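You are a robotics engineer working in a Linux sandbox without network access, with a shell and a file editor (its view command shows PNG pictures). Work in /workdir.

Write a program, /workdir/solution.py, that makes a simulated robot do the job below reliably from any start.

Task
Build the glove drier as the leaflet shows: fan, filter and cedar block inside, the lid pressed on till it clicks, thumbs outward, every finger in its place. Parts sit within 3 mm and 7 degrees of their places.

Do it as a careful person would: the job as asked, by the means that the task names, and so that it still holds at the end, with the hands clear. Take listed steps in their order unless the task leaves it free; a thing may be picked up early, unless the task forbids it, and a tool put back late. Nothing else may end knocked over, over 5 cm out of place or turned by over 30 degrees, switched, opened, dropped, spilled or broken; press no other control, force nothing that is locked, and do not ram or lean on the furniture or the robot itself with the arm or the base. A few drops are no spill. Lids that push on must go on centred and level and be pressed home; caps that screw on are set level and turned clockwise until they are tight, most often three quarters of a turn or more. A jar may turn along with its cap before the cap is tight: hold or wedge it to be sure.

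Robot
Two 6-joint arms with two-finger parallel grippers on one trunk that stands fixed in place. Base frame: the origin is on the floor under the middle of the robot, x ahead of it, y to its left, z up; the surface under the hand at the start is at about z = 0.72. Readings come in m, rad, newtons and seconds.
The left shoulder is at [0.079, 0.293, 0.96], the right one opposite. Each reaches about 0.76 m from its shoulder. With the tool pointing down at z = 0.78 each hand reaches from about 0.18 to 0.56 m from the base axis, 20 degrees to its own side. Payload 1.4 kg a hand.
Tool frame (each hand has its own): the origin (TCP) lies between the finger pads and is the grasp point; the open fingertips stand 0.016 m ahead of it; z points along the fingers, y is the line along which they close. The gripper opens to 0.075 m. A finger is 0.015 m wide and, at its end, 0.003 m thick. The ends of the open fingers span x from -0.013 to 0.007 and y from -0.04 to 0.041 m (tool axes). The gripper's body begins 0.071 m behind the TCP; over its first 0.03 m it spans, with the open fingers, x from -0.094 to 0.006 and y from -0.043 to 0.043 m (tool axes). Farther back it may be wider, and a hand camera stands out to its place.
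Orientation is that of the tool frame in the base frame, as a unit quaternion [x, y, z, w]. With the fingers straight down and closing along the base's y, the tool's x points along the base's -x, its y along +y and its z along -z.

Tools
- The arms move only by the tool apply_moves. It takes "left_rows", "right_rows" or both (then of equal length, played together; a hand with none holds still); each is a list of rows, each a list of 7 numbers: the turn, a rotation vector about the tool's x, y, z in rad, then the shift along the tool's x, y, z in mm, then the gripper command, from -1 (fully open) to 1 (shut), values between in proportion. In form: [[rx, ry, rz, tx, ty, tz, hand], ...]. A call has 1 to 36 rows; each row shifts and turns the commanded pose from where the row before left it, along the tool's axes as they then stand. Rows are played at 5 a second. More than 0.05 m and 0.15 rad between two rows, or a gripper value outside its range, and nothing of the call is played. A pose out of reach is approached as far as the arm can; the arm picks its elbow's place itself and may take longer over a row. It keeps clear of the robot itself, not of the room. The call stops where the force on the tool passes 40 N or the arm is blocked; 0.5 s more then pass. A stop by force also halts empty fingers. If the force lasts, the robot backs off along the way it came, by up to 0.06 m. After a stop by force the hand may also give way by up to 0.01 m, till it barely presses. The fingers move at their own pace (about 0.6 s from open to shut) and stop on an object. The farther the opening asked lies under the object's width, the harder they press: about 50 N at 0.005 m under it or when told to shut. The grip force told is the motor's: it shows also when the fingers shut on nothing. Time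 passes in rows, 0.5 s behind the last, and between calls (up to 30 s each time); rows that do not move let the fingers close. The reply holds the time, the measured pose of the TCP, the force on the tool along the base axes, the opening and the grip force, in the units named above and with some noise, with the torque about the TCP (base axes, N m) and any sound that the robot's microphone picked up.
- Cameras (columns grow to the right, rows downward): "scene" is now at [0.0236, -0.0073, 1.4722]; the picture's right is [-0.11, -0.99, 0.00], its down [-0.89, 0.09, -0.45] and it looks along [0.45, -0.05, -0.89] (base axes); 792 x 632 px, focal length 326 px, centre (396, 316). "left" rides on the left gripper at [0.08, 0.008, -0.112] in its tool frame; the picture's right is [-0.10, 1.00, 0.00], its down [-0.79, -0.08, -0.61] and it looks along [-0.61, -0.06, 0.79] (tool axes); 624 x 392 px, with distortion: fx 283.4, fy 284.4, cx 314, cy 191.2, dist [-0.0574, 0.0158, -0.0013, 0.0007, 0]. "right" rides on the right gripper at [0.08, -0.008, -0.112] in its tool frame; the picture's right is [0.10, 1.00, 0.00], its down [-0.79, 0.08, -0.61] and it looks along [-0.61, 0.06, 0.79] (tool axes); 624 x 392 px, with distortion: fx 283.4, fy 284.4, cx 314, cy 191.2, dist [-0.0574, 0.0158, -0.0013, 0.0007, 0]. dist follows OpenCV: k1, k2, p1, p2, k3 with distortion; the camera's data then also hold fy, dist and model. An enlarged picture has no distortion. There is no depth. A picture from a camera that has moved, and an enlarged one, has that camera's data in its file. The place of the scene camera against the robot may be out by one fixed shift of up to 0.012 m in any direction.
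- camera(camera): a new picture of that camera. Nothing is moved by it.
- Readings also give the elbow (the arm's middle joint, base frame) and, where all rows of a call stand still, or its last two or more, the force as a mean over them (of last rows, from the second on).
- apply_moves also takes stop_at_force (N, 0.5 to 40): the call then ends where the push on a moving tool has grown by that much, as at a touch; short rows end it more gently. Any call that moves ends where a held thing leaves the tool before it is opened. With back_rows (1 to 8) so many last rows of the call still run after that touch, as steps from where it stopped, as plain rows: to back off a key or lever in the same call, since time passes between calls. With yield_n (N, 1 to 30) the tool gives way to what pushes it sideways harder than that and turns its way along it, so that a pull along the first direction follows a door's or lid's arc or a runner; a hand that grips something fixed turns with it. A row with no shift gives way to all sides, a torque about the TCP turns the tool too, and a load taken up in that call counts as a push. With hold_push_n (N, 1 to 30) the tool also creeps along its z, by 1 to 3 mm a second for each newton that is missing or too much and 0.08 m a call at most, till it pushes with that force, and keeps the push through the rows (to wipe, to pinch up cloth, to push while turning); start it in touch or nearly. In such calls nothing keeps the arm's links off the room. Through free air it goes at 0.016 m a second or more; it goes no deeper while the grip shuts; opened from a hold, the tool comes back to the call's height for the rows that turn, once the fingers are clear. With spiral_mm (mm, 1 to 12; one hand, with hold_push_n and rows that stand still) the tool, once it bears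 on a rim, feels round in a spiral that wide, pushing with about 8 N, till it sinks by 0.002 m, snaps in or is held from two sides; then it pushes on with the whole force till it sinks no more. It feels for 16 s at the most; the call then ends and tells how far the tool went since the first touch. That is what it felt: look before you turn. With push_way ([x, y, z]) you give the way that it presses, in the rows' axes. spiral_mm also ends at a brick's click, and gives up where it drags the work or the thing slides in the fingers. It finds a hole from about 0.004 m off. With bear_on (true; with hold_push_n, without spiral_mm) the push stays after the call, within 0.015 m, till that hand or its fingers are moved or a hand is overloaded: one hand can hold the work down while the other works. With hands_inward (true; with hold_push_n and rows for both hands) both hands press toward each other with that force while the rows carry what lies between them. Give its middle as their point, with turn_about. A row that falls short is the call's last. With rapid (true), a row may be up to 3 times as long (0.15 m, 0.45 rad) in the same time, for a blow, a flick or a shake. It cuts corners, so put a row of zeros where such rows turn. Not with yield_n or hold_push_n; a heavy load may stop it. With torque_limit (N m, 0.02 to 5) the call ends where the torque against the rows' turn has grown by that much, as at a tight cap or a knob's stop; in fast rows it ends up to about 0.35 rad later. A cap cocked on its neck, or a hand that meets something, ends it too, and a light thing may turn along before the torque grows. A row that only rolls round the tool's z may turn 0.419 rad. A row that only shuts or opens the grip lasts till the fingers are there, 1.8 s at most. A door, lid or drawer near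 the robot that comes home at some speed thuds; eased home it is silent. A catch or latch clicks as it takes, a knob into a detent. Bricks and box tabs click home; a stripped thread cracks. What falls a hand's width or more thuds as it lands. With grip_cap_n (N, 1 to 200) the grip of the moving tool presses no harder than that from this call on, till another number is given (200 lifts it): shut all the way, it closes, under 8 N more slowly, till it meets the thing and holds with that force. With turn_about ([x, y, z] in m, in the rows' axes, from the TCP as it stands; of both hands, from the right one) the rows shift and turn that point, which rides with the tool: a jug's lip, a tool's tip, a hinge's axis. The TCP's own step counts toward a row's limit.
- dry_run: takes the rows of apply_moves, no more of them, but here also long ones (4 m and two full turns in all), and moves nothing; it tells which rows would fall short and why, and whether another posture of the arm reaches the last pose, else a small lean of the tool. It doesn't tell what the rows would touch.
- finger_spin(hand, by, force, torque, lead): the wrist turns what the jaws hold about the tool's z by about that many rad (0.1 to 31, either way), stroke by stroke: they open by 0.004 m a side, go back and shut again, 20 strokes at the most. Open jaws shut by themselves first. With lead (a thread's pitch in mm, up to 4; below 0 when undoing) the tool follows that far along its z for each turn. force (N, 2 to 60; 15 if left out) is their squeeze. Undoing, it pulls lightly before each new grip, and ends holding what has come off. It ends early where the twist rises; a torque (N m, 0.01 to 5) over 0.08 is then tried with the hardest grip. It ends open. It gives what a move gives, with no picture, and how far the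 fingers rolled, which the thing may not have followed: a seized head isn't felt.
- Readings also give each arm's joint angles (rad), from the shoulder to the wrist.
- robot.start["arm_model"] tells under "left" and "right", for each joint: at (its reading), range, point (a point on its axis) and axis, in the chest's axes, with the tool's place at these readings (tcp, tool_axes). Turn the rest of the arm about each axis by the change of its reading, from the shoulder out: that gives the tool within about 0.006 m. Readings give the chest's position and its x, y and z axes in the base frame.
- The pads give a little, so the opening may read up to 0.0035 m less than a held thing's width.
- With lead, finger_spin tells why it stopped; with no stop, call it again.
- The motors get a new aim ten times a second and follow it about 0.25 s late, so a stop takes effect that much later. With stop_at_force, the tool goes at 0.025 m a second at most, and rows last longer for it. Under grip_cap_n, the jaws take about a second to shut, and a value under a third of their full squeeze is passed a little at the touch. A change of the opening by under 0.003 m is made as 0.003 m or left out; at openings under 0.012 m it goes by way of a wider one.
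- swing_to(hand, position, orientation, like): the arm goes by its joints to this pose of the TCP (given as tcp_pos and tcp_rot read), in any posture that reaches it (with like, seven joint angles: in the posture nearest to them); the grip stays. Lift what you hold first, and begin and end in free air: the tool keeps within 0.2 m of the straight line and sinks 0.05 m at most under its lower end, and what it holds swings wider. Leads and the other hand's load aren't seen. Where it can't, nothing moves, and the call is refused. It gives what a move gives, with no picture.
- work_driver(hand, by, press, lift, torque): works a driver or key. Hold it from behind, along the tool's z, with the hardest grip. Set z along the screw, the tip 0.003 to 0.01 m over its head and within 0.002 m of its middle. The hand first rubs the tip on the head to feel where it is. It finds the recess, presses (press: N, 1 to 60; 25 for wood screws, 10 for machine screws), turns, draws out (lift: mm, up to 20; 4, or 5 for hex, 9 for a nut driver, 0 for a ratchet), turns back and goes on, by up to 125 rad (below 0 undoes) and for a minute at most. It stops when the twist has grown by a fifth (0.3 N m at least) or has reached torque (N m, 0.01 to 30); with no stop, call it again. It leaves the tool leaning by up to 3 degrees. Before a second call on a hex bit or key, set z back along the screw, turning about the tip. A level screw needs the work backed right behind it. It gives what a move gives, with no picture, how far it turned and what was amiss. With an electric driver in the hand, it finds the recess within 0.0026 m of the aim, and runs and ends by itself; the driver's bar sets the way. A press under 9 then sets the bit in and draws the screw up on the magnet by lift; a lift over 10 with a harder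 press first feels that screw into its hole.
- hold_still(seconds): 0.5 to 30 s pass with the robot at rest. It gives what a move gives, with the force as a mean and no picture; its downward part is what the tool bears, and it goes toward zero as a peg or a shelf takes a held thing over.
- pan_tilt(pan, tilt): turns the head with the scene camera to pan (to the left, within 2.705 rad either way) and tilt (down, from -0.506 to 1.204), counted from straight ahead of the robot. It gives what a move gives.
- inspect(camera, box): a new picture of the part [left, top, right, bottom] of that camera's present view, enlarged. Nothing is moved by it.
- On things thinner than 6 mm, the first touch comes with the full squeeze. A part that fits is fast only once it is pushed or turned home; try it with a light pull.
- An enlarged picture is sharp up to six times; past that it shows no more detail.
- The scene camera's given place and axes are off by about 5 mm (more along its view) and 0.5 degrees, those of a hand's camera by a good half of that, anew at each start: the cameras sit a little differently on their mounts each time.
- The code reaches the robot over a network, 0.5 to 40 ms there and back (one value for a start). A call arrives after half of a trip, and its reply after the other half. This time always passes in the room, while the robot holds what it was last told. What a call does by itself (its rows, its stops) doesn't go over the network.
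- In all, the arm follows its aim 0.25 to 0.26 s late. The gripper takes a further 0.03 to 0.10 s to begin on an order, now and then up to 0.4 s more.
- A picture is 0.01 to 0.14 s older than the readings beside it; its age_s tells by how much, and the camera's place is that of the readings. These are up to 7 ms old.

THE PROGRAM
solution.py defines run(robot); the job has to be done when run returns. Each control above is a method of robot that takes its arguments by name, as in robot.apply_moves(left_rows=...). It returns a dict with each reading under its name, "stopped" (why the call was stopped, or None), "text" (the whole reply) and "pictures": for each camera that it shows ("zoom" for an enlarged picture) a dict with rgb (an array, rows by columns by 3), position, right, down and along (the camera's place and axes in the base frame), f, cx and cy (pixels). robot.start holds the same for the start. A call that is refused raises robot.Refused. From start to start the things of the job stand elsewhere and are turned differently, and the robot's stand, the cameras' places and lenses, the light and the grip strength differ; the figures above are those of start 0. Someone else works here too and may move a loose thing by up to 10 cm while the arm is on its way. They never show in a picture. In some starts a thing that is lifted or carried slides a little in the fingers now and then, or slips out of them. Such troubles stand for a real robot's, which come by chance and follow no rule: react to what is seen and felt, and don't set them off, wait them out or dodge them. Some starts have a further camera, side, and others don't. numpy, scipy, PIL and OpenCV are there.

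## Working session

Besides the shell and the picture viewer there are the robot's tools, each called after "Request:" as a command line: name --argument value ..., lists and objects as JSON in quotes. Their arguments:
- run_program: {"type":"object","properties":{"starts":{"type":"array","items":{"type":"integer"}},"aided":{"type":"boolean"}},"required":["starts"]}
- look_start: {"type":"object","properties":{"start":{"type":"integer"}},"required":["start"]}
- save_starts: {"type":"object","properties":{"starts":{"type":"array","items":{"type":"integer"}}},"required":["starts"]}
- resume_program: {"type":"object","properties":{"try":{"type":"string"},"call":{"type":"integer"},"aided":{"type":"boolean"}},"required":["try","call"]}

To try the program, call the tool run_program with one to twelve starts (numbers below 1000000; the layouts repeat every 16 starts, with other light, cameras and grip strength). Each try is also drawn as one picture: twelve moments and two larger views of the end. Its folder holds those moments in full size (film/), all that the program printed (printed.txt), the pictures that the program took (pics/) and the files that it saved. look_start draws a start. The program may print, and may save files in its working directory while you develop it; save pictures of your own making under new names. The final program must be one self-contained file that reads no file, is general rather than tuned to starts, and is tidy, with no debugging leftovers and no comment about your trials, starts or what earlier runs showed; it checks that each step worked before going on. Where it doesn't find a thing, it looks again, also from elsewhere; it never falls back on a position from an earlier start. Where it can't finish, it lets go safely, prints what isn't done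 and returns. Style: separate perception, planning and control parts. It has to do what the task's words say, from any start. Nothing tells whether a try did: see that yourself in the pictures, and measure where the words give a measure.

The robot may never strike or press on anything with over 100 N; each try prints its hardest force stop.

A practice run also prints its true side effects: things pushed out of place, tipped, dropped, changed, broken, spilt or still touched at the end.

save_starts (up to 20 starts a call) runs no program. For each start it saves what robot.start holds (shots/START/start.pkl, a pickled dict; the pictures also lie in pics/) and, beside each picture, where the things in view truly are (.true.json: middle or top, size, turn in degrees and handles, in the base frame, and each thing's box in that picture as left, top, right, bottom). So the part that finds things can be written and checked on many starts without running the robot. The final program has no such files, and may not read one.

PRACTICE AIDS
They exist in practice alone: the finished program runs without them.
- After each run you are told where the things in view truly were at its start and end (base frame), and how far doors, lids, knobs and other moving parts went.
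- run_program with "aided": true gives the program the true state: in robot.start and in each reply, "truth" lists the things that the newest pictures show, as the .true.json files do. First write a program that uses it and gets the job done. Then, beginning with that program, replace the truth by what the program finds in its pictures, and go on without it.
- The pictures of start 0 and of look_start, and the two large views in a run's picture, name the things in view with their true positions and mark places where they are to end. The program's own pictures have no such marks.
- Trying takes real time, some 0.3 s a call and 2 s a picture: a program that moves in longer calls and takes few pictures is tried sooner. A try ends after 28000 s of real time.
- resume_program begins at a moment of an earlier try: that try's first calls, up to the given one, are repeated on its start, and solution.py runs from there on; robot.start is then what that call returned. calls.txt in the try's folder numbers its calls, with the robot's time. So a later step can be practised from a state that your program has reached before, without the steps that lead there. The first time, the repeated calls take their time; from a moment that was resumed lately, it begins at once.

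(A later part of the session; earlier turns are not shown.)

```bash
cd /workdir; cat src/e1_*.py src/e2_*.py src/e3_*.py
```

```text
# ======================================================================================
# Perception: what is known of the table
# ======================================================================================

def corners_of(*bodies):
    return np.vstack([carry(body.T, body.shape.corners) for body in bodies])


class World:
    """Everything on and round the table, in the robot's base frame."""

    def __init__(self):
        self.mat = Frame(shift(.45, 0, .729), None, mat_shape(), "mat")
        self.table = Frame(None, self.mat, block((-272, 600), 596, (-40, -9), WOOD), "table")
        self.plate = Frame(None, None, PLATE, "the robot's plate")
        self.walls = [Frame(None, self.mat, block((-700, 700), (side * 598, side * 700), (-9, 900), GREY), "wall")
                      for side in (1, -1)]
        self.trunk = Frame(None, None, TRUNK, "the robot's trunk")
        self.clutter, self.parts = [], []

    def bodies(self):
        """What is known well enough to be drawn."""
        return [self.mat, self.table, self.plate] + self.walls + self.parts

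    def in_the_way(self, but=None):
        return [body for body in self.bodies() + self.clutter + [self.trunk] if body is not but]

    def all_of(self, kind):
        return [part for part in self.parts if part.kind is kind]

    def ground(self, points):
        """The height of the mat or the table under points."""
        local = carry(inv(self.mat.T), points)[..., :2]
        on_mat = ((local > self.mat.shape.low[:2]) & (local < self.mat.shape.high[:2])).all(-1)
        return self.mat.T[2, 3] - np.where(on_mat, 0, MAT_THICKNESS)

    def floors(self, kind, point):
        """The heights at which a part may rest about a point: on the table, the mat, the base's floor or the lid."""
        floors = np.unique(self.ground(point + box(7 * MM, 7 * MM, 0)))
        for large, top in () if kind.large else ((BASE, 8 * MM), (LID, 4 * MM)):
            for support in self.all_of(large):
                if (np.abs(carry(inv(support.T), point)[:2]) < support.shape.high[:2] - 4 * MM).all():
                    floors = np.maximum(floors[-1:], support.T[2, 3] + top)
        return floors

    def put_down(self, part, eye, floor=None):
        """Slide a part along the line of sight from `eye` till it rests on a floor, or else on what is under it."""
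        way = (part.middle - eye) / (part.middle - eye)[2]
        part.T = moved(part.T, way * ((floor or self.mat.T[2, 3]) - corners_of(part)[:, 2].min()))
        if floor is None:
            corners, under = corners_of(part), self.floors(part.kind, part.middle)[0]
            if under <= self.mat.T[2, 3]:
                under = self.ground(corners - way * MAT_THICKNESS / 2)
            part.T = moved(part.T, way * (under - corners[:, 2]).max())

    def lies_flat(self, part):
        height = np.abs(corners_of(part)[:, 2].min() - self.floors(part.kind, part.middle)).min()
        return part.kind.off_rest(part.T[2, :3]) < 1.5 * DEG and height < 1.5 * MM

    def can_stay(self, part):
        """Whether a part would stay as it is posed: clear of the others, with its weight over what it touches."""
        skin = carry(part.T, part.shape.skin(max(3 * MM, part.shape.reach / 15)))
        near = [body for body in [self.mat, self.table] + self.parts
                if body is not part and norm(body.middle - part.middle) < body.shape.reach + part.shape.reach]
        gaps = np.min([body.shape.distance(carry(inv(body.T), skin)) for body in near], 0)
        sunk = self.ground(skin[:, None] + box(2.5 * MM, 2.5 * MM, 0)).min(1) - skin[:, 2]
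        if (gaps < -3 * MM).mean() > .03 or sunk.max() > 4 * MM:
            return False
        feet = skin[gaps < 2.5 * MM, :2].astype(np.float32)
        return len(feet) > 2 and cv2.pointPolygonTest(cv2.convexHull(feet), tuple(part.middle[:2]), True) > -3 * MM

    def loose_prior(self, part, place=3 * MM, angle=4 * DEG):
        if self.lies_flat(part):
            return Prior(part, (place, place, .3 * MM), (.3 * DEG, .3 * DEG, angle))
        return Prior(part, (place, place, 1.5 * MM), angle)

    def table_spots(self):
        """Points a little above the table, all over where parts may be."""
        spots = carry(self.mat.T, grid((.24, .03), (.57, .03), 0, 0, 0, 0)[:, :3] + (-.02, 0, 6 * MM))
        return spots[Obstacles(self.clutter + [self.trunk]).gaps(spots[:, None], 0., .01) > 0]

    def in_work_area(self, point):
        x, y, _ = carry(inv(self.mat.T), point)
        return -.31 < x < .3 and abs(y) < .6


class Head:
    """The scene camera, turned once to look down on the table."""

    def __init__(self, robot):
        self.robot = robot
        robot.pan_tilt(pan=0., tilt=1.05)
        picture = robot.camera(camera="scene")["pictures"]["scene"]
        self.frame = Frame(View.mount(picture))
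        self.whole = View.of(picture, self.frame)

    def _enlarged(self, box):
        return View.of(self.robot.inspect(camera="scene", box=[int(v) for v in box])["pictures"]["zoom"], self.frame)

    def picture(self, points):
        """An enlarged picture that holds the points, with a frame of its own."""
        view = self._enlarged(self.whole.box_round(points, 8, 6))
        view.frame = self.frame.copy()
        return view

    def mosaic(self, zoom=3):
        """Enlarged pictures of all that the arms can reach, joined into one view."""
        pixels = self.whole.project(box((.13, .76), .66, (.72, .72)))
        tile, low, high = self.whole.size // zoom, pixels.min(0), pixels.max(0)
        counts = np.minimum(np.ceil((high - low) / tile), zoom).astype(int)
        first = np.clip((low + high - counts * tile) // 2, 0, self.whole.size - counts * tile)
        views = [self._enlarged([*(first + tile * at), *(first + tile * at + tile)]) for at in np.ndindex(*counts)]
        offsets = [np.round(views[0].centre - view.centre).astype(int) for view in views]
        image = np.zeros((*(offsets[-1] + views[-1].size)[::-1], 3), np.uint8)
        for (left, top), view in zip(offsets, views):
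            image[top:top + view.size[1], left:left + view.size[0]] = view.image
        return View(image, views[0].f, views[0].centre, self.frame)


def locate_mat(world, view):
    """Find the mat by its green felt, and correct the scene camera's place by it and by the robot's plate."""
    small = view.shrunk(3)
    red, green, blue = cv2.split(cv2.GaussianBlur(small.image.astype(np.float32), (0, 0), 1))
    felt = cv2.morphologyEx((green > 1.11 * np.maximum(red, blue) + 2).astype(np.uint8), cv2.MORPH_OPEN, np.ones((5, 5)))
    _, labels, stats, _ = cv2.connectedComponentsWithStats(felt)
    areas = np.r_[0, stats[1:, cv2.CC_STAT_AREA]]
    points = small.at_height(np.argwhere(areas[labels] > .15 * areas.max())[:, ::-1], world.mat.T[2, 3])[:, :2]
    if len(points) < 500:
        raise Trouble("the mat isn't in view")
    yaw = (cv2.minAreaRect(points.astype(np.float32))[2] * DEG + np.pi / 4) % (np.pi / 2) - np.pi / 4
    x, y = (points @ rot(Z * yaw)[:2, :2]).T
    far = world.mat.shape.solids[1].corners[:, 0].max()
    world.mat.T = turn(Z, yaw) @ shift(x.max() - far, (y.min() + y.max()) / 2, world.mat.T[2, 3])
    mat, camera = Prior(world.mat, (.02, .02, 0), (0, 0, 2 * DEG)), Prior(view.frame, 8 * MM, .5 * DEG)
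    on_mat = [(small, [world.mat], world.bodies())]
    search(on_mat, mat, grid((.012, .002), (.012, .002), 0, 0, 0, (.02, .005)), 1.5)
    fit(on_mat, [mat, camera], (4, 3, 2))
    against_table = corners_of(world.table)[:, 0].min() < corners_of(world.plate)[:, 0].max() + 20 * MM
    traced = [world.mat] + [world.plate] * int(against_table)
    fit([(small, traced, world.bodies())], [mat, camera], (9, 9, 5, 3), 500)
    fit([(view, traced, world.bodies())], [mat, camera], (5, 3, 2, 1.3), 500)
    if Outline(view, [world.mat], world.bodies()).agreement()[0][0] < .5:
        raise Trouble("the mat's edges aren't where its felt is")
# ======================================================================================
# Perception: finding parts by their colours and silhouettes
# ======================================================================================

def hue_masks(view, world):
    """For each hue of the job, the pixels that show it, after a white balance on the mat and the table."""
    pixels = np.stack(np.meshgrid(*[np.linspace(2, n - 3, 40) for n in view.size]), -1)
    _, expected, which = cast_rays(view.frame.T[:3, 3], view.rays(pixels).reshape(-1, 3), world.bodies())
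    ratios = (expected / (view.colours(pixels).reshape(-1, 3) + 1))[(which == 0) | (which == 1)]
    gain = np.median(ratios, 0) if len(ratios) > 20 else np.ones(3)
    hue, sat, value = cv2.split(cv2.cvtColor((view.image * gain).astype(np.float32), cv2.COLOR_RGB2HSV))

    def band(low, high, least_sat, least_value=22):
        return ((hue - low) % 360 < high - low) & (sat > least_sat) & (value > least_value)

    rules = {"rust": band(-10, 26, .47, 30) | band(26, 38, .7, 170), "yellow": band(39, 64, .6, 45) | band(34, 39, .8, 35),
             "teal": band(162, 193, .35) | band(140, 162, .52, 40), "blue": band(193, 232, .35, 30),
             "purple": band(240, 320, .3),
             "ground": band(85, 155, .17, 38) & (sat < .45) | band(26, 58, .3, 70) | band(26, 58, .25, 130),
             "white": (value > 85) & (sat < .3), "black": (value <= 85) & (sat < .3) | (value < 32)}
    masks, taken = {}, np.zeros(hue.shape, bool)
    for name, rule in rules.items():
        masks[name], taken = rule & ~taken, rule | taken
    return masks


def opened(mask, size):
    kernel = cv2.getStructuringElement(cv2.MORPH_ELLIPSE, (size, size))
    return cv2.morphologyEx(mask.astype(np.uint8), cv2.MORPH_OPEN, kernel)


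def attitudes(kind):
    """The ways in which a part of this kind can lie on level ground."""
    for up in kind.ups:
        order = len(kind.symmetries) if up[2] == 1 else 1
        for yaw in np.arange(0, 2 * np.pi / order - 1e-6, (5 if kind.large else 15) * DEG):
            yield rot(Z * yaw) @ aligning(up, Z)


class Survey:
    """The parts that one view shows.

    `hands` are the robot's own bodies, which may hide them. A `witness` is another survey of the
    same state of things, whose picture helps to tell how a part lies.
    """

    PIXEL = 1.6 * MM

    def __init__(self, world, view, hands, witness=None):
        self.world, self.view, self.eye = world, view, view.frame.T[:3, 3]
        self.hands, self.witness = [body.copy() for body in hands], witness
        self.small = view.shrunk(max(round(view.f * self.PIXEL / (self.eye[2] - .72) / 1.15), 1))
        self.hues = hue_masks(self.small, world)
        self.behind = self._cover(world.walls + world.clutter, 3)
        self.hidden = self._cover([world.plate], 5) | self._cover(hands, 11)

    def _cover(self, bodies, grow):
        mask = np.zeros(self.small.image.shape[:2], np.uint8)
        for body in bodies:
            self.small.paint(mask, body.shape, body.T)
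        return cv2.dilate(mask, np.ones((grow, grow))) > 0

    def outline_clutter(self):
        """Wall off the big things that stand behind the mat, strip by strip from their front edges."""
        world, other = self.world, ~self.hues["ground"] & ~self.hidden
        big = cv2.dilate(opened(other & ~self.behind, 45), np.ones((25, 25))) & opened(other, 17)
        points = self.small.at_height(np.argwhere(big)[:, ::-1], world.mat.T[2, 3] - MAT_THICKNESS)
        x, y, _ = carry(inv(world.mat.T), points).T / MM
        solids = []
        for left in range(-600, 600, 40):
            front = np.min(x[(y > left - 3) & (y < left + 43) & (np.abs(y) < 580) & (x > 135)], initial=330) - 3
            solids.append(Solid(np.r_[box((front, 600), (left, left + 40), (-9, -9)),
                                      box((front + 130, 600), (left, left + 40), (270, 270))], WHITE, traced=False))
        world.clutter = [Frame(None, world.mat, Shape(solids), "things at the back")]
        self.behind |= self._cover(world.clutter, 3)

    def sees(self, points):
        """Which of the points are in the picture, with nothing known before them."""
        distance, _, _ = cast_rays(self.eye, unit(points - self.eye), self.world.bodies() + self.hands)
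        return self.view.shows(self.view.project(points), 12) & (distance > norm(points - self.eye))

    def _evidence(self, hue, ignoring=None):
        """A map: 1 where the hue is unaccounted for, -1 where the ground shows, about 0 where nothing can be told."""
        others, plain = [part for part in self.world.parts if part is not ignoring], hue in ("white", "black")
        alike = self._cover([part for part in others if plain or part.kind.hue == hue], 5)
        evidence = np.where(self._cover(others, 3), 0, np.where(self.behind, -1, -.15))
        evidence[self.hues["ground"]] = -1
        evidence[self.hues[hue]] = np.where(self.behind, 0 if plain else .5, 1)[self.hues[hue]]
        evidence[self.hidden | alike & (evidence > 0)] = 0
        return evidence.astype(np.float32)

    def _slide(self, kind, R, centre, evidence, reach):
        """The best place for a silhouette within `reach` pixels of `centre`, as a guess: (score, attitude, middle)."""
        T = pose(R, centre - R @ kind.shape.centre)
        pixels = self.small.project(carry(T, kind.shape.corners))
        low, high = np.floor(pixels.min(0)).astype(int), np.ceil(pixels.max(0)).astype(int) + 1
        if (high - low).max() > 600:
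            return -np.inf, R, centre
        stamp = np.zeros((high - low)[::-1], np.float32)
        View(stamp, self.small.f, self.small.centre - low, self.view.frame).paint(stamp, kind.shape, T)
        window = cv2.warpAffine(evidence, np.c_[np.eye(2), reach - low], tuple(high - low + 2 * reach), flags=cv2.INTER_NEAREST)
        _, best, _, at = cv2.minMaxLoc(cv2.matchTemplate(window, stamp, cv2.TM_CCORR))
        return best, R, self.small.at_height(self.small.project(centre) + at - reach, centre[2])

    def _tilted(self, kind, guess, evidence):
        """A guess with its attitude improved by small turns."""
        for step in np.array([10, 10, 10, 5]) * DEG:
            turned = [self._slide(kind, rot(axis * step) @ guess[1], guess[2], evidence, 5) for axis in (X, -X, Y, -Y, Z, -Z)]
            guess = max([guess] + turned, key=lambda g: g[0])
        return guess

    def sights(self, part):
        near = [body for body in self.world.bodies() if norm(body.middle - part.middle) < body.shape.reach + .15]
        sight = self.view.cropped(corners_of(part), 30), [part], near + self.hands
        return [sight] + (self.witness.sights(part) if self.witness else [])

    def rate(self, part, evidence=None):
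        """How well the part explains the pictures and how much of it is seen, both from 0 to 1."""
        evidence = self._evidence(part.kind.hue, part) if evidence is None else evidence
        inside = self.small.paint(np.zeros(evidence.shape, np.uint8), part.shape, part.T)
        left, top, width, height = cv2.boundingRect(inside)
        window = np.s_[max(top - 6, 0):top + height + 6, max(left - 6, 0):left + width + 6]
        inside, evidence = inside[window], evidence[window]
        ring = cv2.dilate(inside, np.ones((9, 9))) > cv2.dilate(inside, np.ones((5, 5)))
        core = evidence[cv2.erode(inside, np.ones((3, 3))) > 0]
        hits, misses = (core > 0).sum(), (core == -1).sum() + (evidence[ring] == 1).sum()
        shares, counts = np.array([Outline(*sight, 150).agreement(1.4)[0] for sight in self.sights(part)]).T
        framed = self.view.shows(self.view.project(corners_of(part))).mean()
        rating = shares @ counts / max(counts.sum(), 1) * hits / max(hits + 2 * misses, 1)
        return rating, (core != 0).sum() / max(len(core), 1) * framed

    def _try(self, kind, guess, evidence, floor=None):
        """Fit a guess to the edges, level on a floor or else freely; gives (merit, part)."""
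        _, R, there = guess
        part, free = Part(kind, pose(R, there - R @ kind.shape.centre)), floor is None
        height = 3 * MM if self.witness and free else .1 * MM
        for spreads in ((4, 2.5), (2, 1.3)):
            self.world.put_down(part, self.eye, floor)
            before = part.local
            fit(self.sights(part), [Prior(part, (5 * MM, 5 * MM, height), np.array([free, free, 1]) * 8 * DEG)], spreads, 120)
            part.keep_spin(before)
        rating, seen = self.rate(part, evidence)
        upright = part.T[2, 2] > .7
        plain = rating > .6 and upright and not free and len(self.world.floors(kind, part.middle)) == 1
        part.doubtful = seen < .5 or not (plain or self.witness)
        merit = rating * min(.65 + seen, 1) * self.world.in_work_area(part.middle)
        return merit * (1 - .08 * free - .06 * (not upright) - .25 * (not self.world.can_stay(part))), part

    def _explain(self, kind, blob, evidence):
        """The best pose for a part of this kind on a blob of pixels, as (merit, part)."""
        low, high = blob.min(0), blob.max(0)
        way = self.small.rays((low + high) / 2)
        centre = self.small.at_height((low + high) / 2, self.world.mat.T[2, 3] + .02)
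        size = self.small.f * kind.shape.reach / norm(centre - self.eye)
        if len(blob) < size ** 2 * (.3 if kind.large else .04) or way[2] > -.3 or not self.world.in_work_area(centre):
            return 0, None
        reach = int(max((high - low).max() / 2 - size / 2, size * .7))
        guesses = sorted((self._slide(kind, R, centre, evidence, reach) for R in attitudes(kind)), key=lambda g: -g[0])
        guesses = [g for g in guesses if g[0] > max(.7 * guesses[0][0], 0)]
        guesses = guesses[:4] + [g for g in guesses[4:] if g[1][2, 2] > .9][:1]
        tried = [(0, None)] + [self._try(kind, guess, evidence, floor) for guess in guesses
                               for floor in self.world.floors(kind, guess[2])]
        if max(merit for merit, _ in tried) < .75 and not kind.large:
            tilted = sorted((self._tilted(kind, guess, evidence) for guess in guesses), key=lambda g: -g[0])[:2]
            tried += [self._try(kind, guess, evidence) for guess in tilted + guesses[:2]]
        merit, part = max(tried, key=lambda t: t[0])
        if part and not self.witness and merit < .88:
            part.doubtful |= any(m > merit - .12 and abs(rival.T[2, 2] - part.T[2, 2]) > .3 for m, rival in tried if rival)
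        return merit, part

    def find(self, wanted, least=.33):
        """Add parts of the wanted kinds to the world, one for each time that a kind is listed, best matches first."""
        wanted, known = list(wanted), {}
        for hue in ("rust", "yellow", "teal", "purple", "blue", "white", "black"):
            while any(kind.hue == hue for kind in wanted):
                evidence = self._evidence(hue)
                joined = cv2.dilate(opened(evidence == 1, 3 if hue in ("white", "black") else 2), np.ones((5, 5)))
                count, labels = cv2.connectedComponents(joined)
                tried = [(0, None)]
                for blob in (cv2.findNonZero(((labels == k) & (evidence == 1)).astype(np.uint8)) for k in range(1, count)):
                    for kind in dict.fromkeys(kind for kind in wanted if kind.hue == hue):
                        key = kind, blob.tobytes()
                        if key not in known:
                            known[key] = self._explain(kind, blob[:, 0], evidence)
                        tried.append(known[key])
                merit, part = max(tried, key=lambda t: t[0])
                if merit < least:
                    break
                part.merit = merit
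                self.world.parts.append(part)
                wanted.remove(part.kind)
                known = {key: result for key, result in known.items()
                         if result[1] is None or norm(result[1].middle - part.middle) > 2 * part.shape.reach}

    def promise(self, points, kinds):
        """For points on the table, how likely it is that a part of these kinds is there without having been found."""
        unexplained = np.max([opened(self._evidence(kind.hue) == 1, 3) for kind in kinds], 0).astype(np.float32)
        nearby = cv2.remap(cv2.blur(unexplained, (17, 17)), self.small.project(points)[None].astype(np.float32), None, 0)[0]
        covered = Obstacles(self.world.parts).gaps(points[:, None], 0., .01) < 0
        return np.where(covered, 0, 1 + 20 * ~self.sees(points) + 300 * nearby)

    def confirms(self, part, earlier):
        """Whether a part is where it is thought to be, for all that this and an earlier view by the same camera show."""
        inside = self._cover([part], 3) & ~self.hidden & ~earlier.hidden
        change = np.abs(self.small.image[inside].astype(int) - earlier.small.image[inside]).max(1, initial=0)
        if (change > 30).sum() <= .02 * len(change) and not part.doubtful:
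            return True
        rating, seen = self.rate(part)
        return rating > .35 or seen < .3

    def find_in(self, seat):
        """Add the part that sits in a seat to the world, if there is one."""
        part = Part(seat.kind, seat.T)
        fit(self.sights(part), [Prior(part, 1.5 * MM, 3 * DEG)], (6, 4, 2, 1.3), 120)
        part.keep_spin(seat.T)
        rating, seen = self.rate(part)
        if rating > .45 and seen > .3:
            self.world.parts.append(part)

    def relocate(self, base, holders):
        """Find the drier again, with all that is built into it, if it has been shifted."""
        built = [part for part in self.world.parts if part.hangs_from(base)]
        for reach in (0, .02, .12):
            before, coarse = base.T, [(self.small, built, self.world.bodies() + self.hands)]
            prior = Prior(base, (.05, .05, 0), (0, 0, .3))
            if reach:
                search(coarse, prior, grid((reach, .004), (reach, .004), 0, 0, 0, (.1 + 3 * reach, .03)))
                fit(coarse, [prior], (4, 3))
            fine = self.view, built, coarse[0][2]
            fit([fine], [prior], (3, 2, 1.3), 120)
            shares, counts = np.array(Outline(*fine, 120).agreement()).T
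            if shares @ counts > .55 * counts.sum():
                return fit([fine], [seated_prior(seat) for seat in holders], (4, 2.5, 1.3), 120)
            base.T = before
        raise Trouble("the drier can't be made out")
# ======================================================================================
# Perception: looking through a hand's camera
# ======================================================================================

def locate_eye(arm, views):
    """Find where the camera sits on the gripper, from views of the fingers with their openings."""
    sights = []
    for view, width in views:
        fingers = [Frame(shift(0, side * width / 2, 0), arm.tool, shape) for side, shape in zip((1, -1), FINGERS)]
        sights.append((view, fingers, fingers + [arm.body]))
    prior = Prior(arm.eye, 3 * MM, .004, arm.tool.T[:3, :3])
    search(sights, prior, grid((7 * MM, .7 * MM), (7 * MM, .7 * MM), (6 * MM, 1.5 * MM), 0, 0, 0), 1.5)
    fit(sights, [prior], (5, 3, 2, 1.5))


def in_hand_prior(arm, loose=1.):
    """The held part can slide along the pads and turn between them more easily than it can do anything else."""
    place, angle = np.array([1.5 * loose, min(.7 * loose, 1), 1.5 * loose]), np.array([min(loose, 2), 2.5 * loose, min(loose, 2)])
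    return Prior(arm.held, place * MM, angle * DEG, arm.tool.T[:3, :3], inv(arm.held.local)[:3, 3])


def seated_prior(seat):
    """The base may slide, and what is built on it may rock a little in its seat."""
    if seat.holder is None:
        return Prior(seat.part, (MM, MM, .1 * MM), (.02 * DEG, .02 * DEG, .4 * DEG))
    prior = Prior(seat.part, .4 * MM, (.1 if seat.kind.large else 1) * DEG, pivot=np.zeros(3))
    prior.mean = seat.local @ prior.handle
    return prior


def drier_priors(seat):
    """For the part in a seat and those under it."""
    return [seated_prior(seat)] + (drier_priors(seat.holder) if seat.holder else [])


def refind_load(arm, sights):
    """Search for the held part in the fingers, where it may have slid, unless it is about where it was."""
    part, tried = arm.held, []
    sights, before = [(view, [part], scene) for view, _, scene in sights], part.local
    for reach, swing in ((0, 0), (9 * MM, 12 * DEG), (24 * MM, 48 * DEG)):
        part.local = before
        prior = in_hand_prior(arm, max(reach / (2 * MM), 1))
        if reach:
            search(sights[:1], prior, grid((reach, 1.5 * MM), 0, (reach, 1.5 * MM), 0, (swing, 3 * DEG), 0), 1.5)
        fit(sights, [prior], (4, 2.5, 1.5), 120)
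        part.keep_spin(before)
        shares, counts = np.array([Outline(*sight, 120).agreement(1.6)[0] for sight in sights]).T
        tried.append((shares @ counts / max(counts.sum(), 1) - 4 * reach, reach, part.local))
        if tried[-1][0] > .68:
            break
    _, reach, best = max(tried, key=lambda t: t[0])
    part.local = best if reach else before


def look(world, arm, focus=None, priors=(), head=None):
    """Fit the tool's pose, and the frames of the priors, to new pictures, and teach the arm's calibration.

    The points of `focus` are also seen enlarged, by the hand's camera and by the `head`. Gives, for
    each body, the share of its edges that were found and their number.
    """
    free, wide = [prior.frame for prior in priors], arm.picture()
    scene = world.bodies() + arm.hand()
    traced = [world.mat] + [part for part in world.parts if not part.doubtful or part in free]
    sights, priors = [(wide, traced, scene)], list(priors)
    if focus is not None:
        sights.append((arm.picture(focus), traced, scene))
    if head:
        sights.append((head.picture(focus), traced, scene + arm.limbs))
        priors.append(Prior(sights[-1][0].frame, .8 * MM, .02 * DEG))
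    if arm.held in free:
        refind_load(arm, sights)
        priors[free.index(arm.held)].mean = arm.held.local @ priors[free.index(arm.held)].handle
    spins = {part: part.local for part in free if part in world.parts}
    tool = Prior.from_covariance(arm.tool, arm.model.covariance())
    doubt = tool.sigma[3:].max() + tool.sigma[:3].max() / .25
    if doubt > .02:
        reach, eye = min(2.5 * doubt, .16), Prior(arm.tool, .01, doubt, arm.eye.T[:3, :3], arm.eye.local[:3, 3])
        search([(wide, [body for body in traced if body is not arm.held], scene)], eye,
               grid(0, 0, 0, (reach, .012), (reach, .012), (reach * .7, .03)), 3.)
        fit(sights[:1], [tool], (6, 6, 5), 100)
    fit(sights[:1], [tool, *priors], (5, 3), 100)
    covariance = fit(sights, [tool, *priors], (5, 3, 2, 1.3), 160)
    for part, before in spins.items():
        part.keep_spin(before)
    found = np.array([Outline(*sight, 160).agreement(1.3 * np.sqrt(sight[0].f / wide.f)) for sight in sights[:2]])
    counts = found[..., 1].sum(0)
    shares = found.prod(-1).sum(0) / np.maximum(counts, 1)
    if shares @ counts > .5 * counts.sum():
        arm.model.learn(arm.tool.T, covariance[:6, :6])
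    arm.tool.T = arm.model.pose(arm.q)
    return dict(zip(traced, zip(shares, counts)))
```

```bash
cd /workdir; cat src/h1_*.py src/h2_*.py src/h3_*.py; cat dev/shim.py
```

```text
# ======================================================================================
# The job: keeping track of things
# ======================================================================================

class Workplace:
    """The robot's arms and head with what they know of the table, where parts of the given kinds are to be found."""

    def __init__(self, robot, kinds):
        self.kinds, self.world, self.head = kinds, World(), Head(robot)
        self.arms = [Arm(robot, name) for name in SIDES]
        self.overview, self.looks = None, []

    def obstacles(self, arm):
        others = [body for other in self.arms if other is not arm for body in other.hand() + other.limbs]
        return Obstacles(self.world.in_the_way(but=arm.held) + others)

    def travel(self, arm, q):
        """Take one arm to a posture, with the other out of its way."""
        for other in self.arms:
            if other is not arm:
                self.park(other)
        arm.travel(q, self.obstacles(arm))

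    def park(self, arm):
        if np.abs(arm.q - arm.rest).max() > .1:
            arm.travel(arm.rest, self.obstacles(arm))

    def missing(self):
        kinds = list(self.kinds)
        for part in self.world.parts:
            kinds.remove(part.kind)
        return kinds

    def _new_overview(self, view):
        return Survey(self.world, view, [body for arm in self.arms for body in arm.hand() + arm.limbs])

    def get_ready(self):
        """Clear the view, find the mat and the parts, and get to know the arms."""
        for arm in self.arms:
            arm.follow(timed(arm, [arm.q, arm.rest]))
        view = self.head.mosaic()
        locate_mat(self.world, view)
        self.overview = self._new_overview(view)
        self.overview.outline_clutter()
        self.overview.find([kind for kind in self.kinds if kind.large])
        self.overview.find(self.missing())
        for arm in self.arms:
            self._calibrate(arm)
        self._clear_doubts()

    def _calibrate(self, arm):
        """Learn where the camera sits on the gripper, and how the arm differs from its readings."""
        postures = [arm.model.readings(pose(rot(-Y * lean) @ rot(Z * yaw * arm.side) @ DOWNWARD,
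                                            carry(self.world.mat.T, (x, y * arm.side, z))))
                    for x, y, z, yaw, lean in [(-.1, .08, .17, -.3, .1), (-.04, .1, .19, -.5, .6),
                                               (-.09, .28, .15, 1., .1), (-.08, .2, .15, -1.3, .15)]]
        for k, q in enumerate(q for q in postures if joint_room(q) > .03):
            self.travel(arm, q)
            if k == 0:
                views = [(arm.picture(), arm.width)]
                arm.set_grip(25 * MM)
                views.append((arm.picture(carry(arm.tool.T, box(.02, .03, (-.04, .02)))), arm.width))
                locate_eye(arm, views)
                arm.set_grip(OPEN)
            look(self.world, arm)

    def survey(self, holders):
        """Look over the table again; gives the parts that aren't where they were, which are forgotten.

        The `holders` are the filled seats whose parts carry others, the base's first.
        """
        for arm in self.arms:
            self.park(arm)
        base, earlier, self.overview = holders[0].part, self.overview, self._new_overview(self.head.mosaic())
        self.overview.relocate(base, holders)
        gone = [part for part in self.world.parts if part is not base and not self.overview.confirms(part, earlier)]
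        gone = [part for part in self.world.parts if any(part.hangs_from(other) for other in gone)]
        self.world.parts = [part for part in self.world.parts if part not in gone]
        return gone

    def find_missing(self, open_seats):
        for seat in open_seats:
            if seat.kind in self.missing() and not any(seat.guides(part) for part in self.world.parts):
                self.overview.find_in(seat)
        known = list(self.world.parts)
        self.overview.find(self.missing())
        for part in self.world.parts:
            part.doubtful |= part not in known
        self._clear_doubts()

    def _look_closer(self, spot, instead_of=None):
        """Look for what is missing about a spot, through a hand's camera; gives that survey."""
        eyes = [self.overview.eye] + [eye for there, eye in self.looks if norm(there - spot) < .04]
        arm, q = plan_view(self.world, self.arms, spot, np.array(eyes))
        self.travel(arm, q)
        self.looks.append((spot, arm.eye.T[:3, 3]))
        look(self.world, arm)
        view = arm.picture(spot + box(.06, .06, .025) * (2.5 if instead_of and instead_of.kind.large else 1))
        view.frame = arm.eye.copy()
        if instead_of:
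            self.world.parts.remove(instead_of)
        survey = Survey(self.world, view, arm.hand(), self.overview)
        survey.find(self.missing())
        return survey

    def _clear_doubts(self):
        """Look closer at doubtful parts, and then, while any is missing, at the likeliest places first."""
        spots = self.world.table_spots()
        seen, checked = np.zeros(len(spots), bool), []
        for _ in range(60):
            doubtful = [part for part in self.world.parts if part.doubtful
                        and sum(norm(part.middle - spot) < .03 for spot in checked) < 2]
            if not doubtful and (seen.all() or not self.missing()):
                break
            if doubtful:
                spot = doubtful[0].middle
            else:
                promise = self.overview.promise(spots, self.missing()) * ~seen
                nearness = np.exp(-(norm(spots[:, None] - spots) / .04) ** 2)
                spot = spots[(nearness @ promise * ~seen).argmax()]
                seen |= norm(spots - spot) < .03
            checked.append(spot)
            try:
                seen |= self._look_closer(spot, *doubtful[:1]).sees(spots) & (norm(spots - spot) < .06)
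            except Trouble as trouble:
                note(f"no closer look: {trouble}")
# ======================================================================================
# The job: taking parts up and putting them in their places
# ======================================================================================

def strayed(part, grasp):
    """Whether a held part sits in the fingers so differently from a grasp that plans for it no longer hold."""
    off = twist(grasp.T, inv(part.local))
    return norm(off[:3]) > 3.5 * MM or norm(off[3:]) > 6 * DEG


def check_hold(arm):
    if arm.width < 3 * MM:
        raise Trouble(f"the {arm.held.name} has left the fingers")


def take_hold(place, part, visit):
    """Shut the fingers on a part, after making sure from close by where it is."""
    arm, grasp, world = visit.arm, visit.grasp, place.world
    part.T = part.T @ visit.symmetry
    planned, arm.opening = part.T, visit.opening

    def tool_at(distance):
        return backed_off(part.T @ grasp.T, visit.way, distance)

    def see(**leeway):
        before = part.T
        share, count = look(world, arm, corners_of(part), [world.loose_prior(part, **leeway)], place.head)[part]
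        if share < .45 or count < 12:
            part.T, part.doubtful = before, True
            raise Trouble(f"the {part.name} isn't seen where it was")
        if norm(twist(planned, part.T) / np.repeat([8 * MM, 12 * DEG], 3)) > 1:
            raise Trouble(f"the {part.name} stands otherwise than was thought")

    place.travel(arm, arm.posture_for(tool_at(visit.STAND_OFF)))
    see()
    arm.glide(tool_at(28 * MM))
    arm.settle(tool_at(28 * MM), np.zeros(3), 2 * MM, 2 * DEG, height=5 * MM, tries=3)
    see(place=1 * MM, angle=1.5 * DEG)
    arm.glide(tool_at(1 * MM), 6 * MM)
    arm.settle(tool_at(0), np.zeros(3), 1.2 * MM, 1.2 * DEG)
    miss = twist(tool_at(0), arm.tool.T)
    if norm(miss[:3]) > 6 * MM:
        raise Trouble(f"the hand stays {norm(miss[:3]) / MM:.0f} mm short of the {part.name}")
    arm.set_grip(0, part.kind.squeeze)
    if not -4.5 * MM < arm.width - grasp.width < 2.5 * MM:
        width, part.doubtful = arm.width, True
        arm.set_grip(visit.opening)
        raise Trouble(f"the fingers shut to {width / MM:.0f} mm on the {part.name}")
    off = twist(tool_at(0), arm.tool.T) * [1, 0, 1, 0, 1, 0]
    part.parent, part.local, arm.held, arm.heard = arm.tool, inv(twisted(grasp.T, off)), part, ""


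def lift(place, arm, height):
    arm.glide(moved(arm.tool.T, height * Z), 6 * MM)
    check_hold(arm)
    look(place.world, arm, corners_of(arm.held), [in_hand_prior(arm)], place.head)


def let_go(visit):
    arm = visit.arm
    arm.held.hang_from(None)
    arm.held = None
    arm.set_grip(min(visit.opening, visit.grasp.width + 10 * MM))
    arm.glide(backed_off(arm.tool.T, visit.way, visit.STAND_OFF), 6 * MM)


class Placing:
    """Setting a held part down at the pose T on the mat."""

    def __init__(self, place, visit, T):
        self.place, self.visit, self.arm, self.part, self._T = place, visit, visit.arm, visit.arm.held, T
        self.kind, self.hover = self.part.kind, 20 * MM

    @property
    def T(self):
        return self._T

    def tool_at(self, gap, yaw=0.):
        """The tool's pose when the part is that far above its place, and turned by that much."""
        T = pose(rot(Z * yaw) @ self.T[:3, :3], self.T[:3, 3] + gap * Z)
        return T @ self.visit.symmetry @ inv(self.part.local)

    def see(self, loose):
        check_hold(self.arm)
        look(self.place.world, self.arm, corners_of(self.part), [in_hand_prior(self.arm, loose)], self.place.head)

    def approach(self):
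        self.place.travel(self.arm, self.arm.posture_for(self.tool_at(self.hover)))
        self.see(1.)

    def finish(self):
        arm, part = self.arm, self.part
        arm.glide(self.tool_at(5 * MM), 4 * MM)
        arm.settle(self.tool_at(3 * MM), part.local[:3, 3], 3 * MM, .8 * DEG)
        arm.glide(self.tool_at(-1.5 * MM), 2 * MM, False)
        let_go(self.visit)
        self.place.world.put_down(part, part.middle + Z)
        look(self.place.world, arm, corners_of(part), [self.place.world.loose_prior(part)], self.place.head)


class Fitting(Placing):
    """Putting a held part into its seat and pressing it home."""

    def __init__(self, place, visit, seat):
        super().__init__(place, visit, None)
        self.seat, self.hover = seat, self.kind.sinks + 15 * MM

    @property
    def T(self):
        return self.seat.T

    @property
    def gap(self):
        return self.seat.misfit(self.part)[1]

    def see(self, loose):
        """Look at the part and at what it goes onto; the latter has to be where it is thought to be."""
        check_hold(self.arm)
        priors = [in_hand_prior(self.arm, loose)] + drier_priors(self.seat.holder)
        focus = np.vstack([corners_of(self.part), carry(self.T, box(.02, .02, (-.005, .02)))])
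        found = look(self.place.world, self.arm, focus, priors, self.place.head)
        shares, counts = np.array([found[part] for part in found if part.hangs_from(self.seat.base)]).T
        if shares @ counts < .4 * counts.sum():
            raise Trouble("the drier isn't seen where it was")

    def line_up(self, yaw=0.):
        """Stand just above the seat's mouth, so that lowering leads into it."""
        arm, mouth, point = self.arm, self.kind.sinks, self.part.local[:3, 3]
        arm.glide(self.tool_at(mouth + 7 * MM, yaw), 3 * MM)
        arm.settle(self.tool_at(mouth, yaw), point, 1 * MM, .8 * DEG, 6 * MM, 3 * MM, 5)
        self.see(.4)
        arm.settle(self.tool_at(mouth, yaw), point, .8 * MM, .8 * DEG, 6 * MM, 3 * MM, 8)

    def enter(self):
        """Lower the part through the seat's mouth, feeling for that if it bears on the rim; tells whether it is in."""
        arm, mouth = self.arm, self.kind.sinks
        self.line_up()
        arm.lower(self.gap - mouth + 3 * MM)
        arm.lower(4 * MM)
        if self.gap > mouth - 3.5 * MM and self.seat.misfit(self.part)[0] < 3 * MM:
            arm.push(-Z, np.clip(self.kind.push, 2, 10), 3, spiral_mm=4 if self.kind.push else 3)
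        self.see(.6)
        aside, gap, angle = self.seat.misfit(self.part)
        return aside < 3.5 * MM and gap < mouth - 2.5 * MM and angle < 7 * DEG

    def press(self):
        """Push the part home, the harder the more often that has been tried; the lid has to be heard to click."""
        arm, seat = self.arm, self.seat
        force, seat.presses = self.kind.forces[min(seat.presses, len(self.kind.forces) - 1)], seat.presses + 1
        arm.glide(self.tool_at(min(self.gap, 1 * MM)), 3 * MM, False)
        for _ in range(3 if self.kind is LID else int(force > 0)):
            if force > 10:
                arm.bear(-Z * force, self.T[:3, 3])
            arm.push(-Z, force, 10)
            if self.clicked():
                break

    def clicked(self):
        self.seat.clicked |= "snap" in self.arm.heard or "click" in self.arm.heard
        return self.seat.clicked

    def finish(self):
        for _ in range(4):
            if self.seat.guides(self.part) or self.enter():
                break
            self.arm.glide(moved(self.arm.tool.T, (self.hover - self.gap) * Z), 4 * MM)
            self.see(2.)
            if strayed(self.part, self.visit.grasp):
                raise Trouble(f"the {self.seat.name} has shifted in the fingers")
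        else:
            raise Trouble(f"the {self.seat.name} doesn't enter its seat")
        self.press()
        self.part.T = self.T @ shift(0, 0, max(self.gap, 0)) @ self.visit.symmetry
        let_go(self.visit)
        self.check()

    def check(self):
        """With the hand clear, make sure that the part sits in its seat."""
        part, seat = self.part, self.seat
        part.T = part.T @ inv(self.visit.symmetry)
        part.hang_from(seat.holder.part)
        for leeway in (3, 1.5):
            priors = [Prior(part, leeway * MM, 2 * DEG)] + drier_priors(seat.holder)
            share, count = look(self.place.world, self.arm, corners_of(part), priors, self.place.head)[part]
            aside, gap, angle = seat.misfit(part)
            if share > .4 and aside < 1.8 * MM and abs(gap) < 1.8 * MM and angle < 4 * DEG:
                break
        else:
            part.hang_from(None)
            part.doubtful = share < .5
            raise Trouble(f"the {seat.name} doesn't sit right")
        if self.kind is LID and not self.clicked() and (gap > .7 * MM or seat.presses < 3):
            part.hang_from(None)
            raise Trouble("the lid hasn't clicked")
        part.T, seat.part = blend(seat.T, part.T, .5), part


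class Slotting(Fitting):
    """The filter has next to no play, neither between the base's walls nor between the ribs further down."""

    RIBS = 27.3 * MM

    def enter(self):
        """Go in between the walls askew, turn straight so that they centre the filter, and rock it into the slots."""
        arm, point = self.arm, self.part.local[:3, 3]
        askew = max((22 * DEG, -22 * DEG), key=lambda yaw: joint_room(arm.model.readings(self.tool_at(self.hover, yaw))))
        self.line_up(askew)
        arm.glide(self.tool_at(self.RIBS + 4.5 * MM, askew), 3 * MM)
        arm.settle(self.tool_at(self.RIBS + 4.5 * MM, askew), point, 1 * MM, .8 * DEG, height=1 * MM)
        arm.glide(self.tool_at(self.RIBS + 4.5 * MM), 4 * MM, False)
        self.see(.6)
        arm.settle(self.tool_at(self.RIBS), point, 1 * MM, .6 * DEG, 3.5 * MM, 1.5 * MM, 4)
        arm.lower(self.gap - self.RIBS + 1 * MM)
        for swing in np.array([2, 3, 3, 4, 4]) * DEG:
            arm.rock(Z, point, swing)
            arm.lower(1 * MM, 1)
            self.see(1.)
            if self.gap < self.RIBS - 2.5 * MM and self.seat.misfit(self.part)[2] < 1.5 * DEG:
                return True
        return False
# ======================================================================================
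# The job: the leaflet, step by step
# ======================================================================================

class Builder:
    SETBACKS = 8

    def __init__(self, robot):
        self.foundation, self.steps = leaflet_steps()
        self.place = Workplace(robot, [seat.kind for seat in [self.foundation] + self.steps])
        self.world, self.arms = self.place.world, self.place.arms

    def left_to_do(self):
        return [seat for seat in self.steps if seat.part is None]

    def loose_parts(self):
        return [part for part in self.world.parts if not part.hangs_from(self.foundation.part)]

    def build(self):
        self.place.get_ready()
        if not self.world.all_of(BASE):
            raise Trouble("the drier's base can't be found")
        self.foundation.part = self.world.all_of(BASE)[0]
        self.carry_on()

    def carry_on(self):
        goes = {seat: 0 for seat in self.steps}
        while True:
            self.take_stock()
            if not self.left_to_do():
                return
            seat = self.left_to_do()[0]
            goes[seat] += 1
            if goes[seat] > self.SETBACKS:
                raise Trouble(f"the {seat.name} couldn't be fitted")
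            try:
                self.work_on(seat)
            except Trouble as trouble:
                note(f"{seat.name}: {trouble}")
                self.free_hands()

    def take_stock(self):
        """Check that everything, fitted or loose, is still where it was, and find again what isn't."""
        gone = self.place.survey([seat for seat in dict.fromkeys(step.holder for step in self.steps) if seat.part])
        for part in gone:
            note(f"the {part.name} isn't where it was")
        for seat in self.steps:
            if seat.part in gone:
                seat.part = None
        self.place.find_missing([seat for seat in self.left_to_do() if seat.holder.part])

    def choose(self, seat):
        """The loose part that is best taken to a seat, and the first leg of its way there."""
        parts = [part for part in self.loose_parts() if part.kind is seat.kind]
        if not parts:
            raise Trouble("it can't be found")
        plans = []
        for part in sorted(parts, key=lambda part: -part.middle[1] - seat.guides(part)):
            cost, leg = Planner(self.world, part, self.arms, seat.kind.grasps).transfer(seat)
            plans.append((cost, part, leg))
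            if cost < REGRASP_TOLL + 3:
                break
        _, part, leg = min(plans, key=lambda plan: plan[0])
        return (part, leg) if leg else self.make_room(part)

    def make_room(self, part):
        """A neighbour of a part that can't be got at, and a leg that takes it out of the way."""
        for other in sorted(self.loose_parts(), key=lambda other: norm(other.middle - part.middle)):
            if other is not part and norm(other.middle - part.middle) < other.shape.reach + .12:
                leg = Planner(self.world, other, self.arms, other.kind.grasps).aside()
                if leg:
                    return other, leg
        raise Trouble("no hand can get at it")

    def work_on(self, seat):
        """Take a part to a seat, or to a place from which it can be taken there."""
        part, (visit, stop, next_visit) = self.choose(seat)
        arm = visit.arm
        attempted = part.T @ visit.symmetry @ visit.grasp.T
        try:
            take_hold(self.place, part, visit)
            if seat.guides(part) and (seat.presses < len(part.kind.forces) or part.kind is LID):
                visit.symmetry = seat.symmetry_of(part)
                return Fitting(self.place, visit, seat).finish()
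            lift(self.place, arm, 25 * MM + seat.guides(part) * part.kind.sinks)
            placing = self.approach(next_visit, seat if stop is None else None, stop)
            attempted = placing.tool_at(0)
            placing.finish()
        except Trouble:
            arm.failures.append(attempted)
            raise

    def approach(self, visit, seat, stop):
        """Bring the held part over its seat or its stop; where it slides in the fingers, plan anew."""
        arm, part = visit.arm, visit.arm.held
        for _ in range(4):
            if strayed(part, visit.grasp):
                stop, visit = Planner(self.world, part, [arm], [arm.grasp()]).release(seat)
            if stop is None:
                placing = (Slotting if part.kind is FILTER else Fitting)(self.place, visit, seat)
            else:
                placing = Placing(self.place, visit, stop)
            placing.approach()
            if not strayed(part, visit.grasp):
                return placing
        raise Trouble(f"the {part.name} keeps sliding in the fingers")

    def free_hands(self):
        """After trouble: back away, and set down what is still held."""
        for arm in self.arms:
            for last_try in (False, False, True):
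                try:
                    self._free(arm, last_try)
                    break
                except Trouble as trouble:
                    note(f"freeing the {arm.name} hand: {trouble}")

    def _free(self, arm, at_once):
        part = arm.held
        if part:
            arm.set_grip(0, part.kind.squeeze)
        if part and (arm.width < 3 * MM or at_once):
            self.world.parts.remove(part)
            arm.held = part = None
            arm.set_grip(min(arm.width + 15 * MM, OPEN))
        if part is None:
            return arm.back_away()
        seats = [seat for seat in self.steps if seat.kind is part.kind and seat.holder.part and not seat.part]
        if any(seat.misfit(part)[0] < 6 * MM and seat.misfit(part)[1] < .6 * part.kind.sinks for seat in seats):
            return let_go(Visit(arm, None, arm.grasp(), OPEN, 0))
        lift(self.place, arm, 35 * MM)
        stop, visit = Planner(self.world, part, [arm], [arm.grasp()]).release()
        self.approach(visit, None, stop).finish()


def run(robot):
    builder = Builder(robot)
    try:
        builder.build()
    except (Trouble, robot.Refused) as trouble:
        note(f"giving up: {trouble}")
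        builder.free_hands()
    left = builder.left_to_do()
    note("not done: " + ", ".join(seat.name for seat in left) if left else "the glove drier is built")
# dev harness: logging, overlay pictures, checkpoints
import sys; sys.path.insert(0,'/workdir/dev')
import dv,os,traceback
from dv import *
LOG=open('log.txt','a',buffering=1); RB=[None]
def log(*a): print(*a,file=LOG)
def clock(): return RB[0].last.get('clock',0)
def note2(*a): log(f'!! t={clock():.0f}',*a); print(*a)
dv.note=note2
TK={'glove drier lid':LID,'glove drier base':BASE,'fan wheel':FAN,'air filter':FILTER,'cedar block':CEDAR,'wrist tube':WRIST_TUBE,'drier palm':PALM,'little finger tube':LITTLE,'medium finger tube':MEDIUM,'long finger tube':LONG,'thumb tube':THUMB}
PICS=[]; N=[0]; CUR=[None]
def wrap(owner,name):
    def deco(f):
        old=getattr(owner,name); setattr(owner,name,lambda *a,**k:f(old,*a,**k))
    return deco
def r1(v,k=1000): return '['+' '.join(f'{x*k:.1f}' for x in np.atleast_1d(v))+']'
@wrap(Arm,'picture')
def _(old,*a): v=old(*a); PICS.append(v); return v
@wrap(Head,'picture')
def _(old,*a): v=old(*a); PICS.append(v); return v
def vs_truth(p):
    tru=RB[0].last.get('truth'); c=[t for t in tru or [] if TK.get(t['name']) is getattr(p,'kind',0)]
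    if not c: return ''
    t=min(c,key=lambda t:norm(t['centre']-p.middle))
    return f"e-t{r1(p.middle-t['centre'])} y{t.get('yaw')} t{t.get('tilt',0)}" if norm(t['centre']-p.middle)<.05 else ''
def state():
    f=CUR[0]
    if f is None or f.arm.held is not f.part: return ''
    D=inv(f.T)@f.part.T@inv(f.visit.symmetry); return f"p{r1(D[:3,3])} r{r1(rotvec(D[:3,:3]),1/DEG)}"
@wrap(dv,'look')
def _(old,world,arm,focus=None,priors=(),head=None):
    PICS.clear(); T0=arm.tool.T; p=priors[0].frame if priors else None; L0=p and p.local; r=old(world,arm,focus,priors,head); N[0]+=1
    os.makedirs('ov',exist_ok=True); tr=[world.mat]+world.parts
    ims=[draw(v,tr,world.bodies()+arm.hand()+arm.limbs,most=160) for v in PICS]; show(sheet([cv2.resize(i,None,fx=388/i.shape[0],fy=388/i.shape[0],interpolation=cv2.INTER_AREA) for i in ims],3),f'ov/{N[0]:03d}.jpg')
    a=np.array(list(r.values())); d=twist(T0,arm.tool.T)
    log(f'   [{N[0]}] tool {norm(d[:3])*1e3:.1f}/{norm(d[3:])/DEG:.1f} ag {a[:,0]@a[:,1]/a[:,1].sum():.2f}',*([f'{r[p][0]:.2f}/{r[p][1]:.0f} d {norm(twist(L0,p.local)[:3])*1e3:.1f}/{norm(twist(L0,p.local)[3:])/DEG:.1f}',state(),vs_truth(p)] if p else []))
    return r
@wrap(Placing,'approach')
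def _(old,s): CUR[0]=s; return old(s)
@wrap(Arm,'push')
def _(old,s,way,force,rows,**k):
    before=state(); n=len(RB[0].log); r=old(s,way,force,rows,**k); rep=RB[0].log[n][2]
    log('  ','spiral' if k else 'push',force,before,'->',state(),rep[s.name+'_wrist_force'],s.heard,(rep['stopped'] or '')[:50] if k and 'sank' not in (rep['stopped'] or '') else ''); return r
@wrap(Builder,'choose')
def _(old,s,seat):
    t=time.process_time(); part,leg=old(s,seat); g=leg[0].grasp.T
    log(f'== {seat.name} t={clock():.0f} {part.name}@{r1(part.middle)} {leg[0].arm.name} z{r1(g[:3,2],1)} y{r1(g[:3,1],1)}','' if leg[1] is None else 'STOP'+r1(leg[1][:3,3])+r1(leg[1][2,:3],1),f'cpu {time.process_time()-t:.0f}'); return part,leg
@wrap(Fitting,'check')
def _(old,s):
    T=s.seat.T
    try: old(s)
    finally: log('   seated',r1(np.array(s.seat.misfit(s.part))*[1,1,1e-3/DEG]*(2 if s.seat.part else 1)))
@wrap(Workplace,'_look_closer')
def _(old,s,spot,instead=None):
    known=list(s.world.parts); r=old(s,spot,instead); new=[p for p in s.world.parts if p not in known]
    log('  closer',r1(spot),instead and instead.name,'->',*[f'{p.name}{"?"*int(p.doubtful)} {p.merit:.2f} {r1(p.middle)} tilt {np.arccos(p.T[2,2])/DEG:.0f} {vs_truth(p)}' for p in new])
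    show(draw(r.view,s.world.parts,s.world.bodies(),most=160),f'ov/{N[0]:03d}c.jpg'); return r
@wrap(Survey,'confirms')
def _(old,s,part,earlier):
    r=old(s,part,earlier); ra,se=s.rate(part)
    if not r or (ra<.5 and se>.3): log('  confirms',part.name,r,round(ra,2),round(se,2))
    return r
@wrap(Builder,'take_stock')
def _(old,s):
    CUR[0]=None; k=len(s.steps)-len(s.left_to_do())
    if k!=getattr(s,'ck',-1): s.ck=k; checkpoint(s,RB[0],k)
    if k>=STOP[0]: raise Done()
    try: old(s)
    finally:
        o=s.place.overview; px=o.view.project(carry(s.world.mat.T,box((-.3,.26),.62,(0,0)))); lo=np.maximum(px.min(0),0).astype(int); hi=px.max(0).astype(int)
        show(draw(o.view,s.world.parts,s.world.bodies(),gamma=1,most=100)[lo[1]:hi[1],lo[0]:hi[0]],f'ov/{N[0]:03d}s.jpg')
@wrap(Builder,'free_hands')
def _(old,s):
    TROUBLES[0]-=1
    if TROUBLES[0]<0: raise Done()
    old(s)
STOP=[99]; TROUBLES=[99]
class Done(Exception): pass
def checkpoint(b,rb,tag):
    class P(pickle.Pickler):
        def persistent_id(s,o):
            if o is rb: return 'robot'
            if isinstance(o,View): o._blurred={}
            if isinstance(o,(Kind,Shape)):
                for k,v in vars(dv).items():
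                    if v is o: return 'g:'+k
                    if isinstance(v,Kind) and v.shape is o: return 's:'+k
    with open(f'ck_{tag}.pkl','wb') as f: P(f).dump((b,rb.first,rb.offset+len(rb.log)-1))
    print(tag,rb.offset+len(rb.log)-1,file=open('ck.txt','a'))
def restore(rb,path):
    class U(pickle.Unpickler):
        def persistent_load(s,p): return rb if p=='robot' else getattr(dv,p[2:]) if p[0]=='g' else getattr(dv,p[2:]).shape
    b,first,call=U(open(path,'rb')).load()
    for x in b.steps: x.__dict__.setdefault('presses',0); x.__dict__.setdefault('clicked',False)
    for x in b.arms: x.heard=''
    if rb: rb.start=rb.first=first; rb.offset=call
    return b
def main(robot,resume=None,stop=99,troubles=99,then=None):
    rb=RB[0]=B.Rec(robot); rb.first=robot.start; rb.offset=0; STOP[0]=stop; TROUBLES[0]=troubles; t=time.time()
    try:
        if resume:
            b=restore(rb,'/workdir/runs/'+resume); os.makedirs('ov',exist_ok=True)
            then(b) if then else b.carry_on()
        else: dv.run(rb)
    except Done: pass
    except Exception: log(traceback.format_exc()); print(traceback.format_exc()[-500:])
    log(f'END t={clock():.0f} real {time.time()-t:.0f} cpu {time.process_time():.0f}',{k:(n,round(x)) for k,(n,x) in B.TIMES.items()}); rb.save()
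@wrap(Arm,'bear')
def _(old,s,*a):
    old(s,*a); log('   bear',state(),s.reply[s.name+'_wrist_force'],s.reply[s.name+'_moment'],s.reply.get('heard') or '')
```

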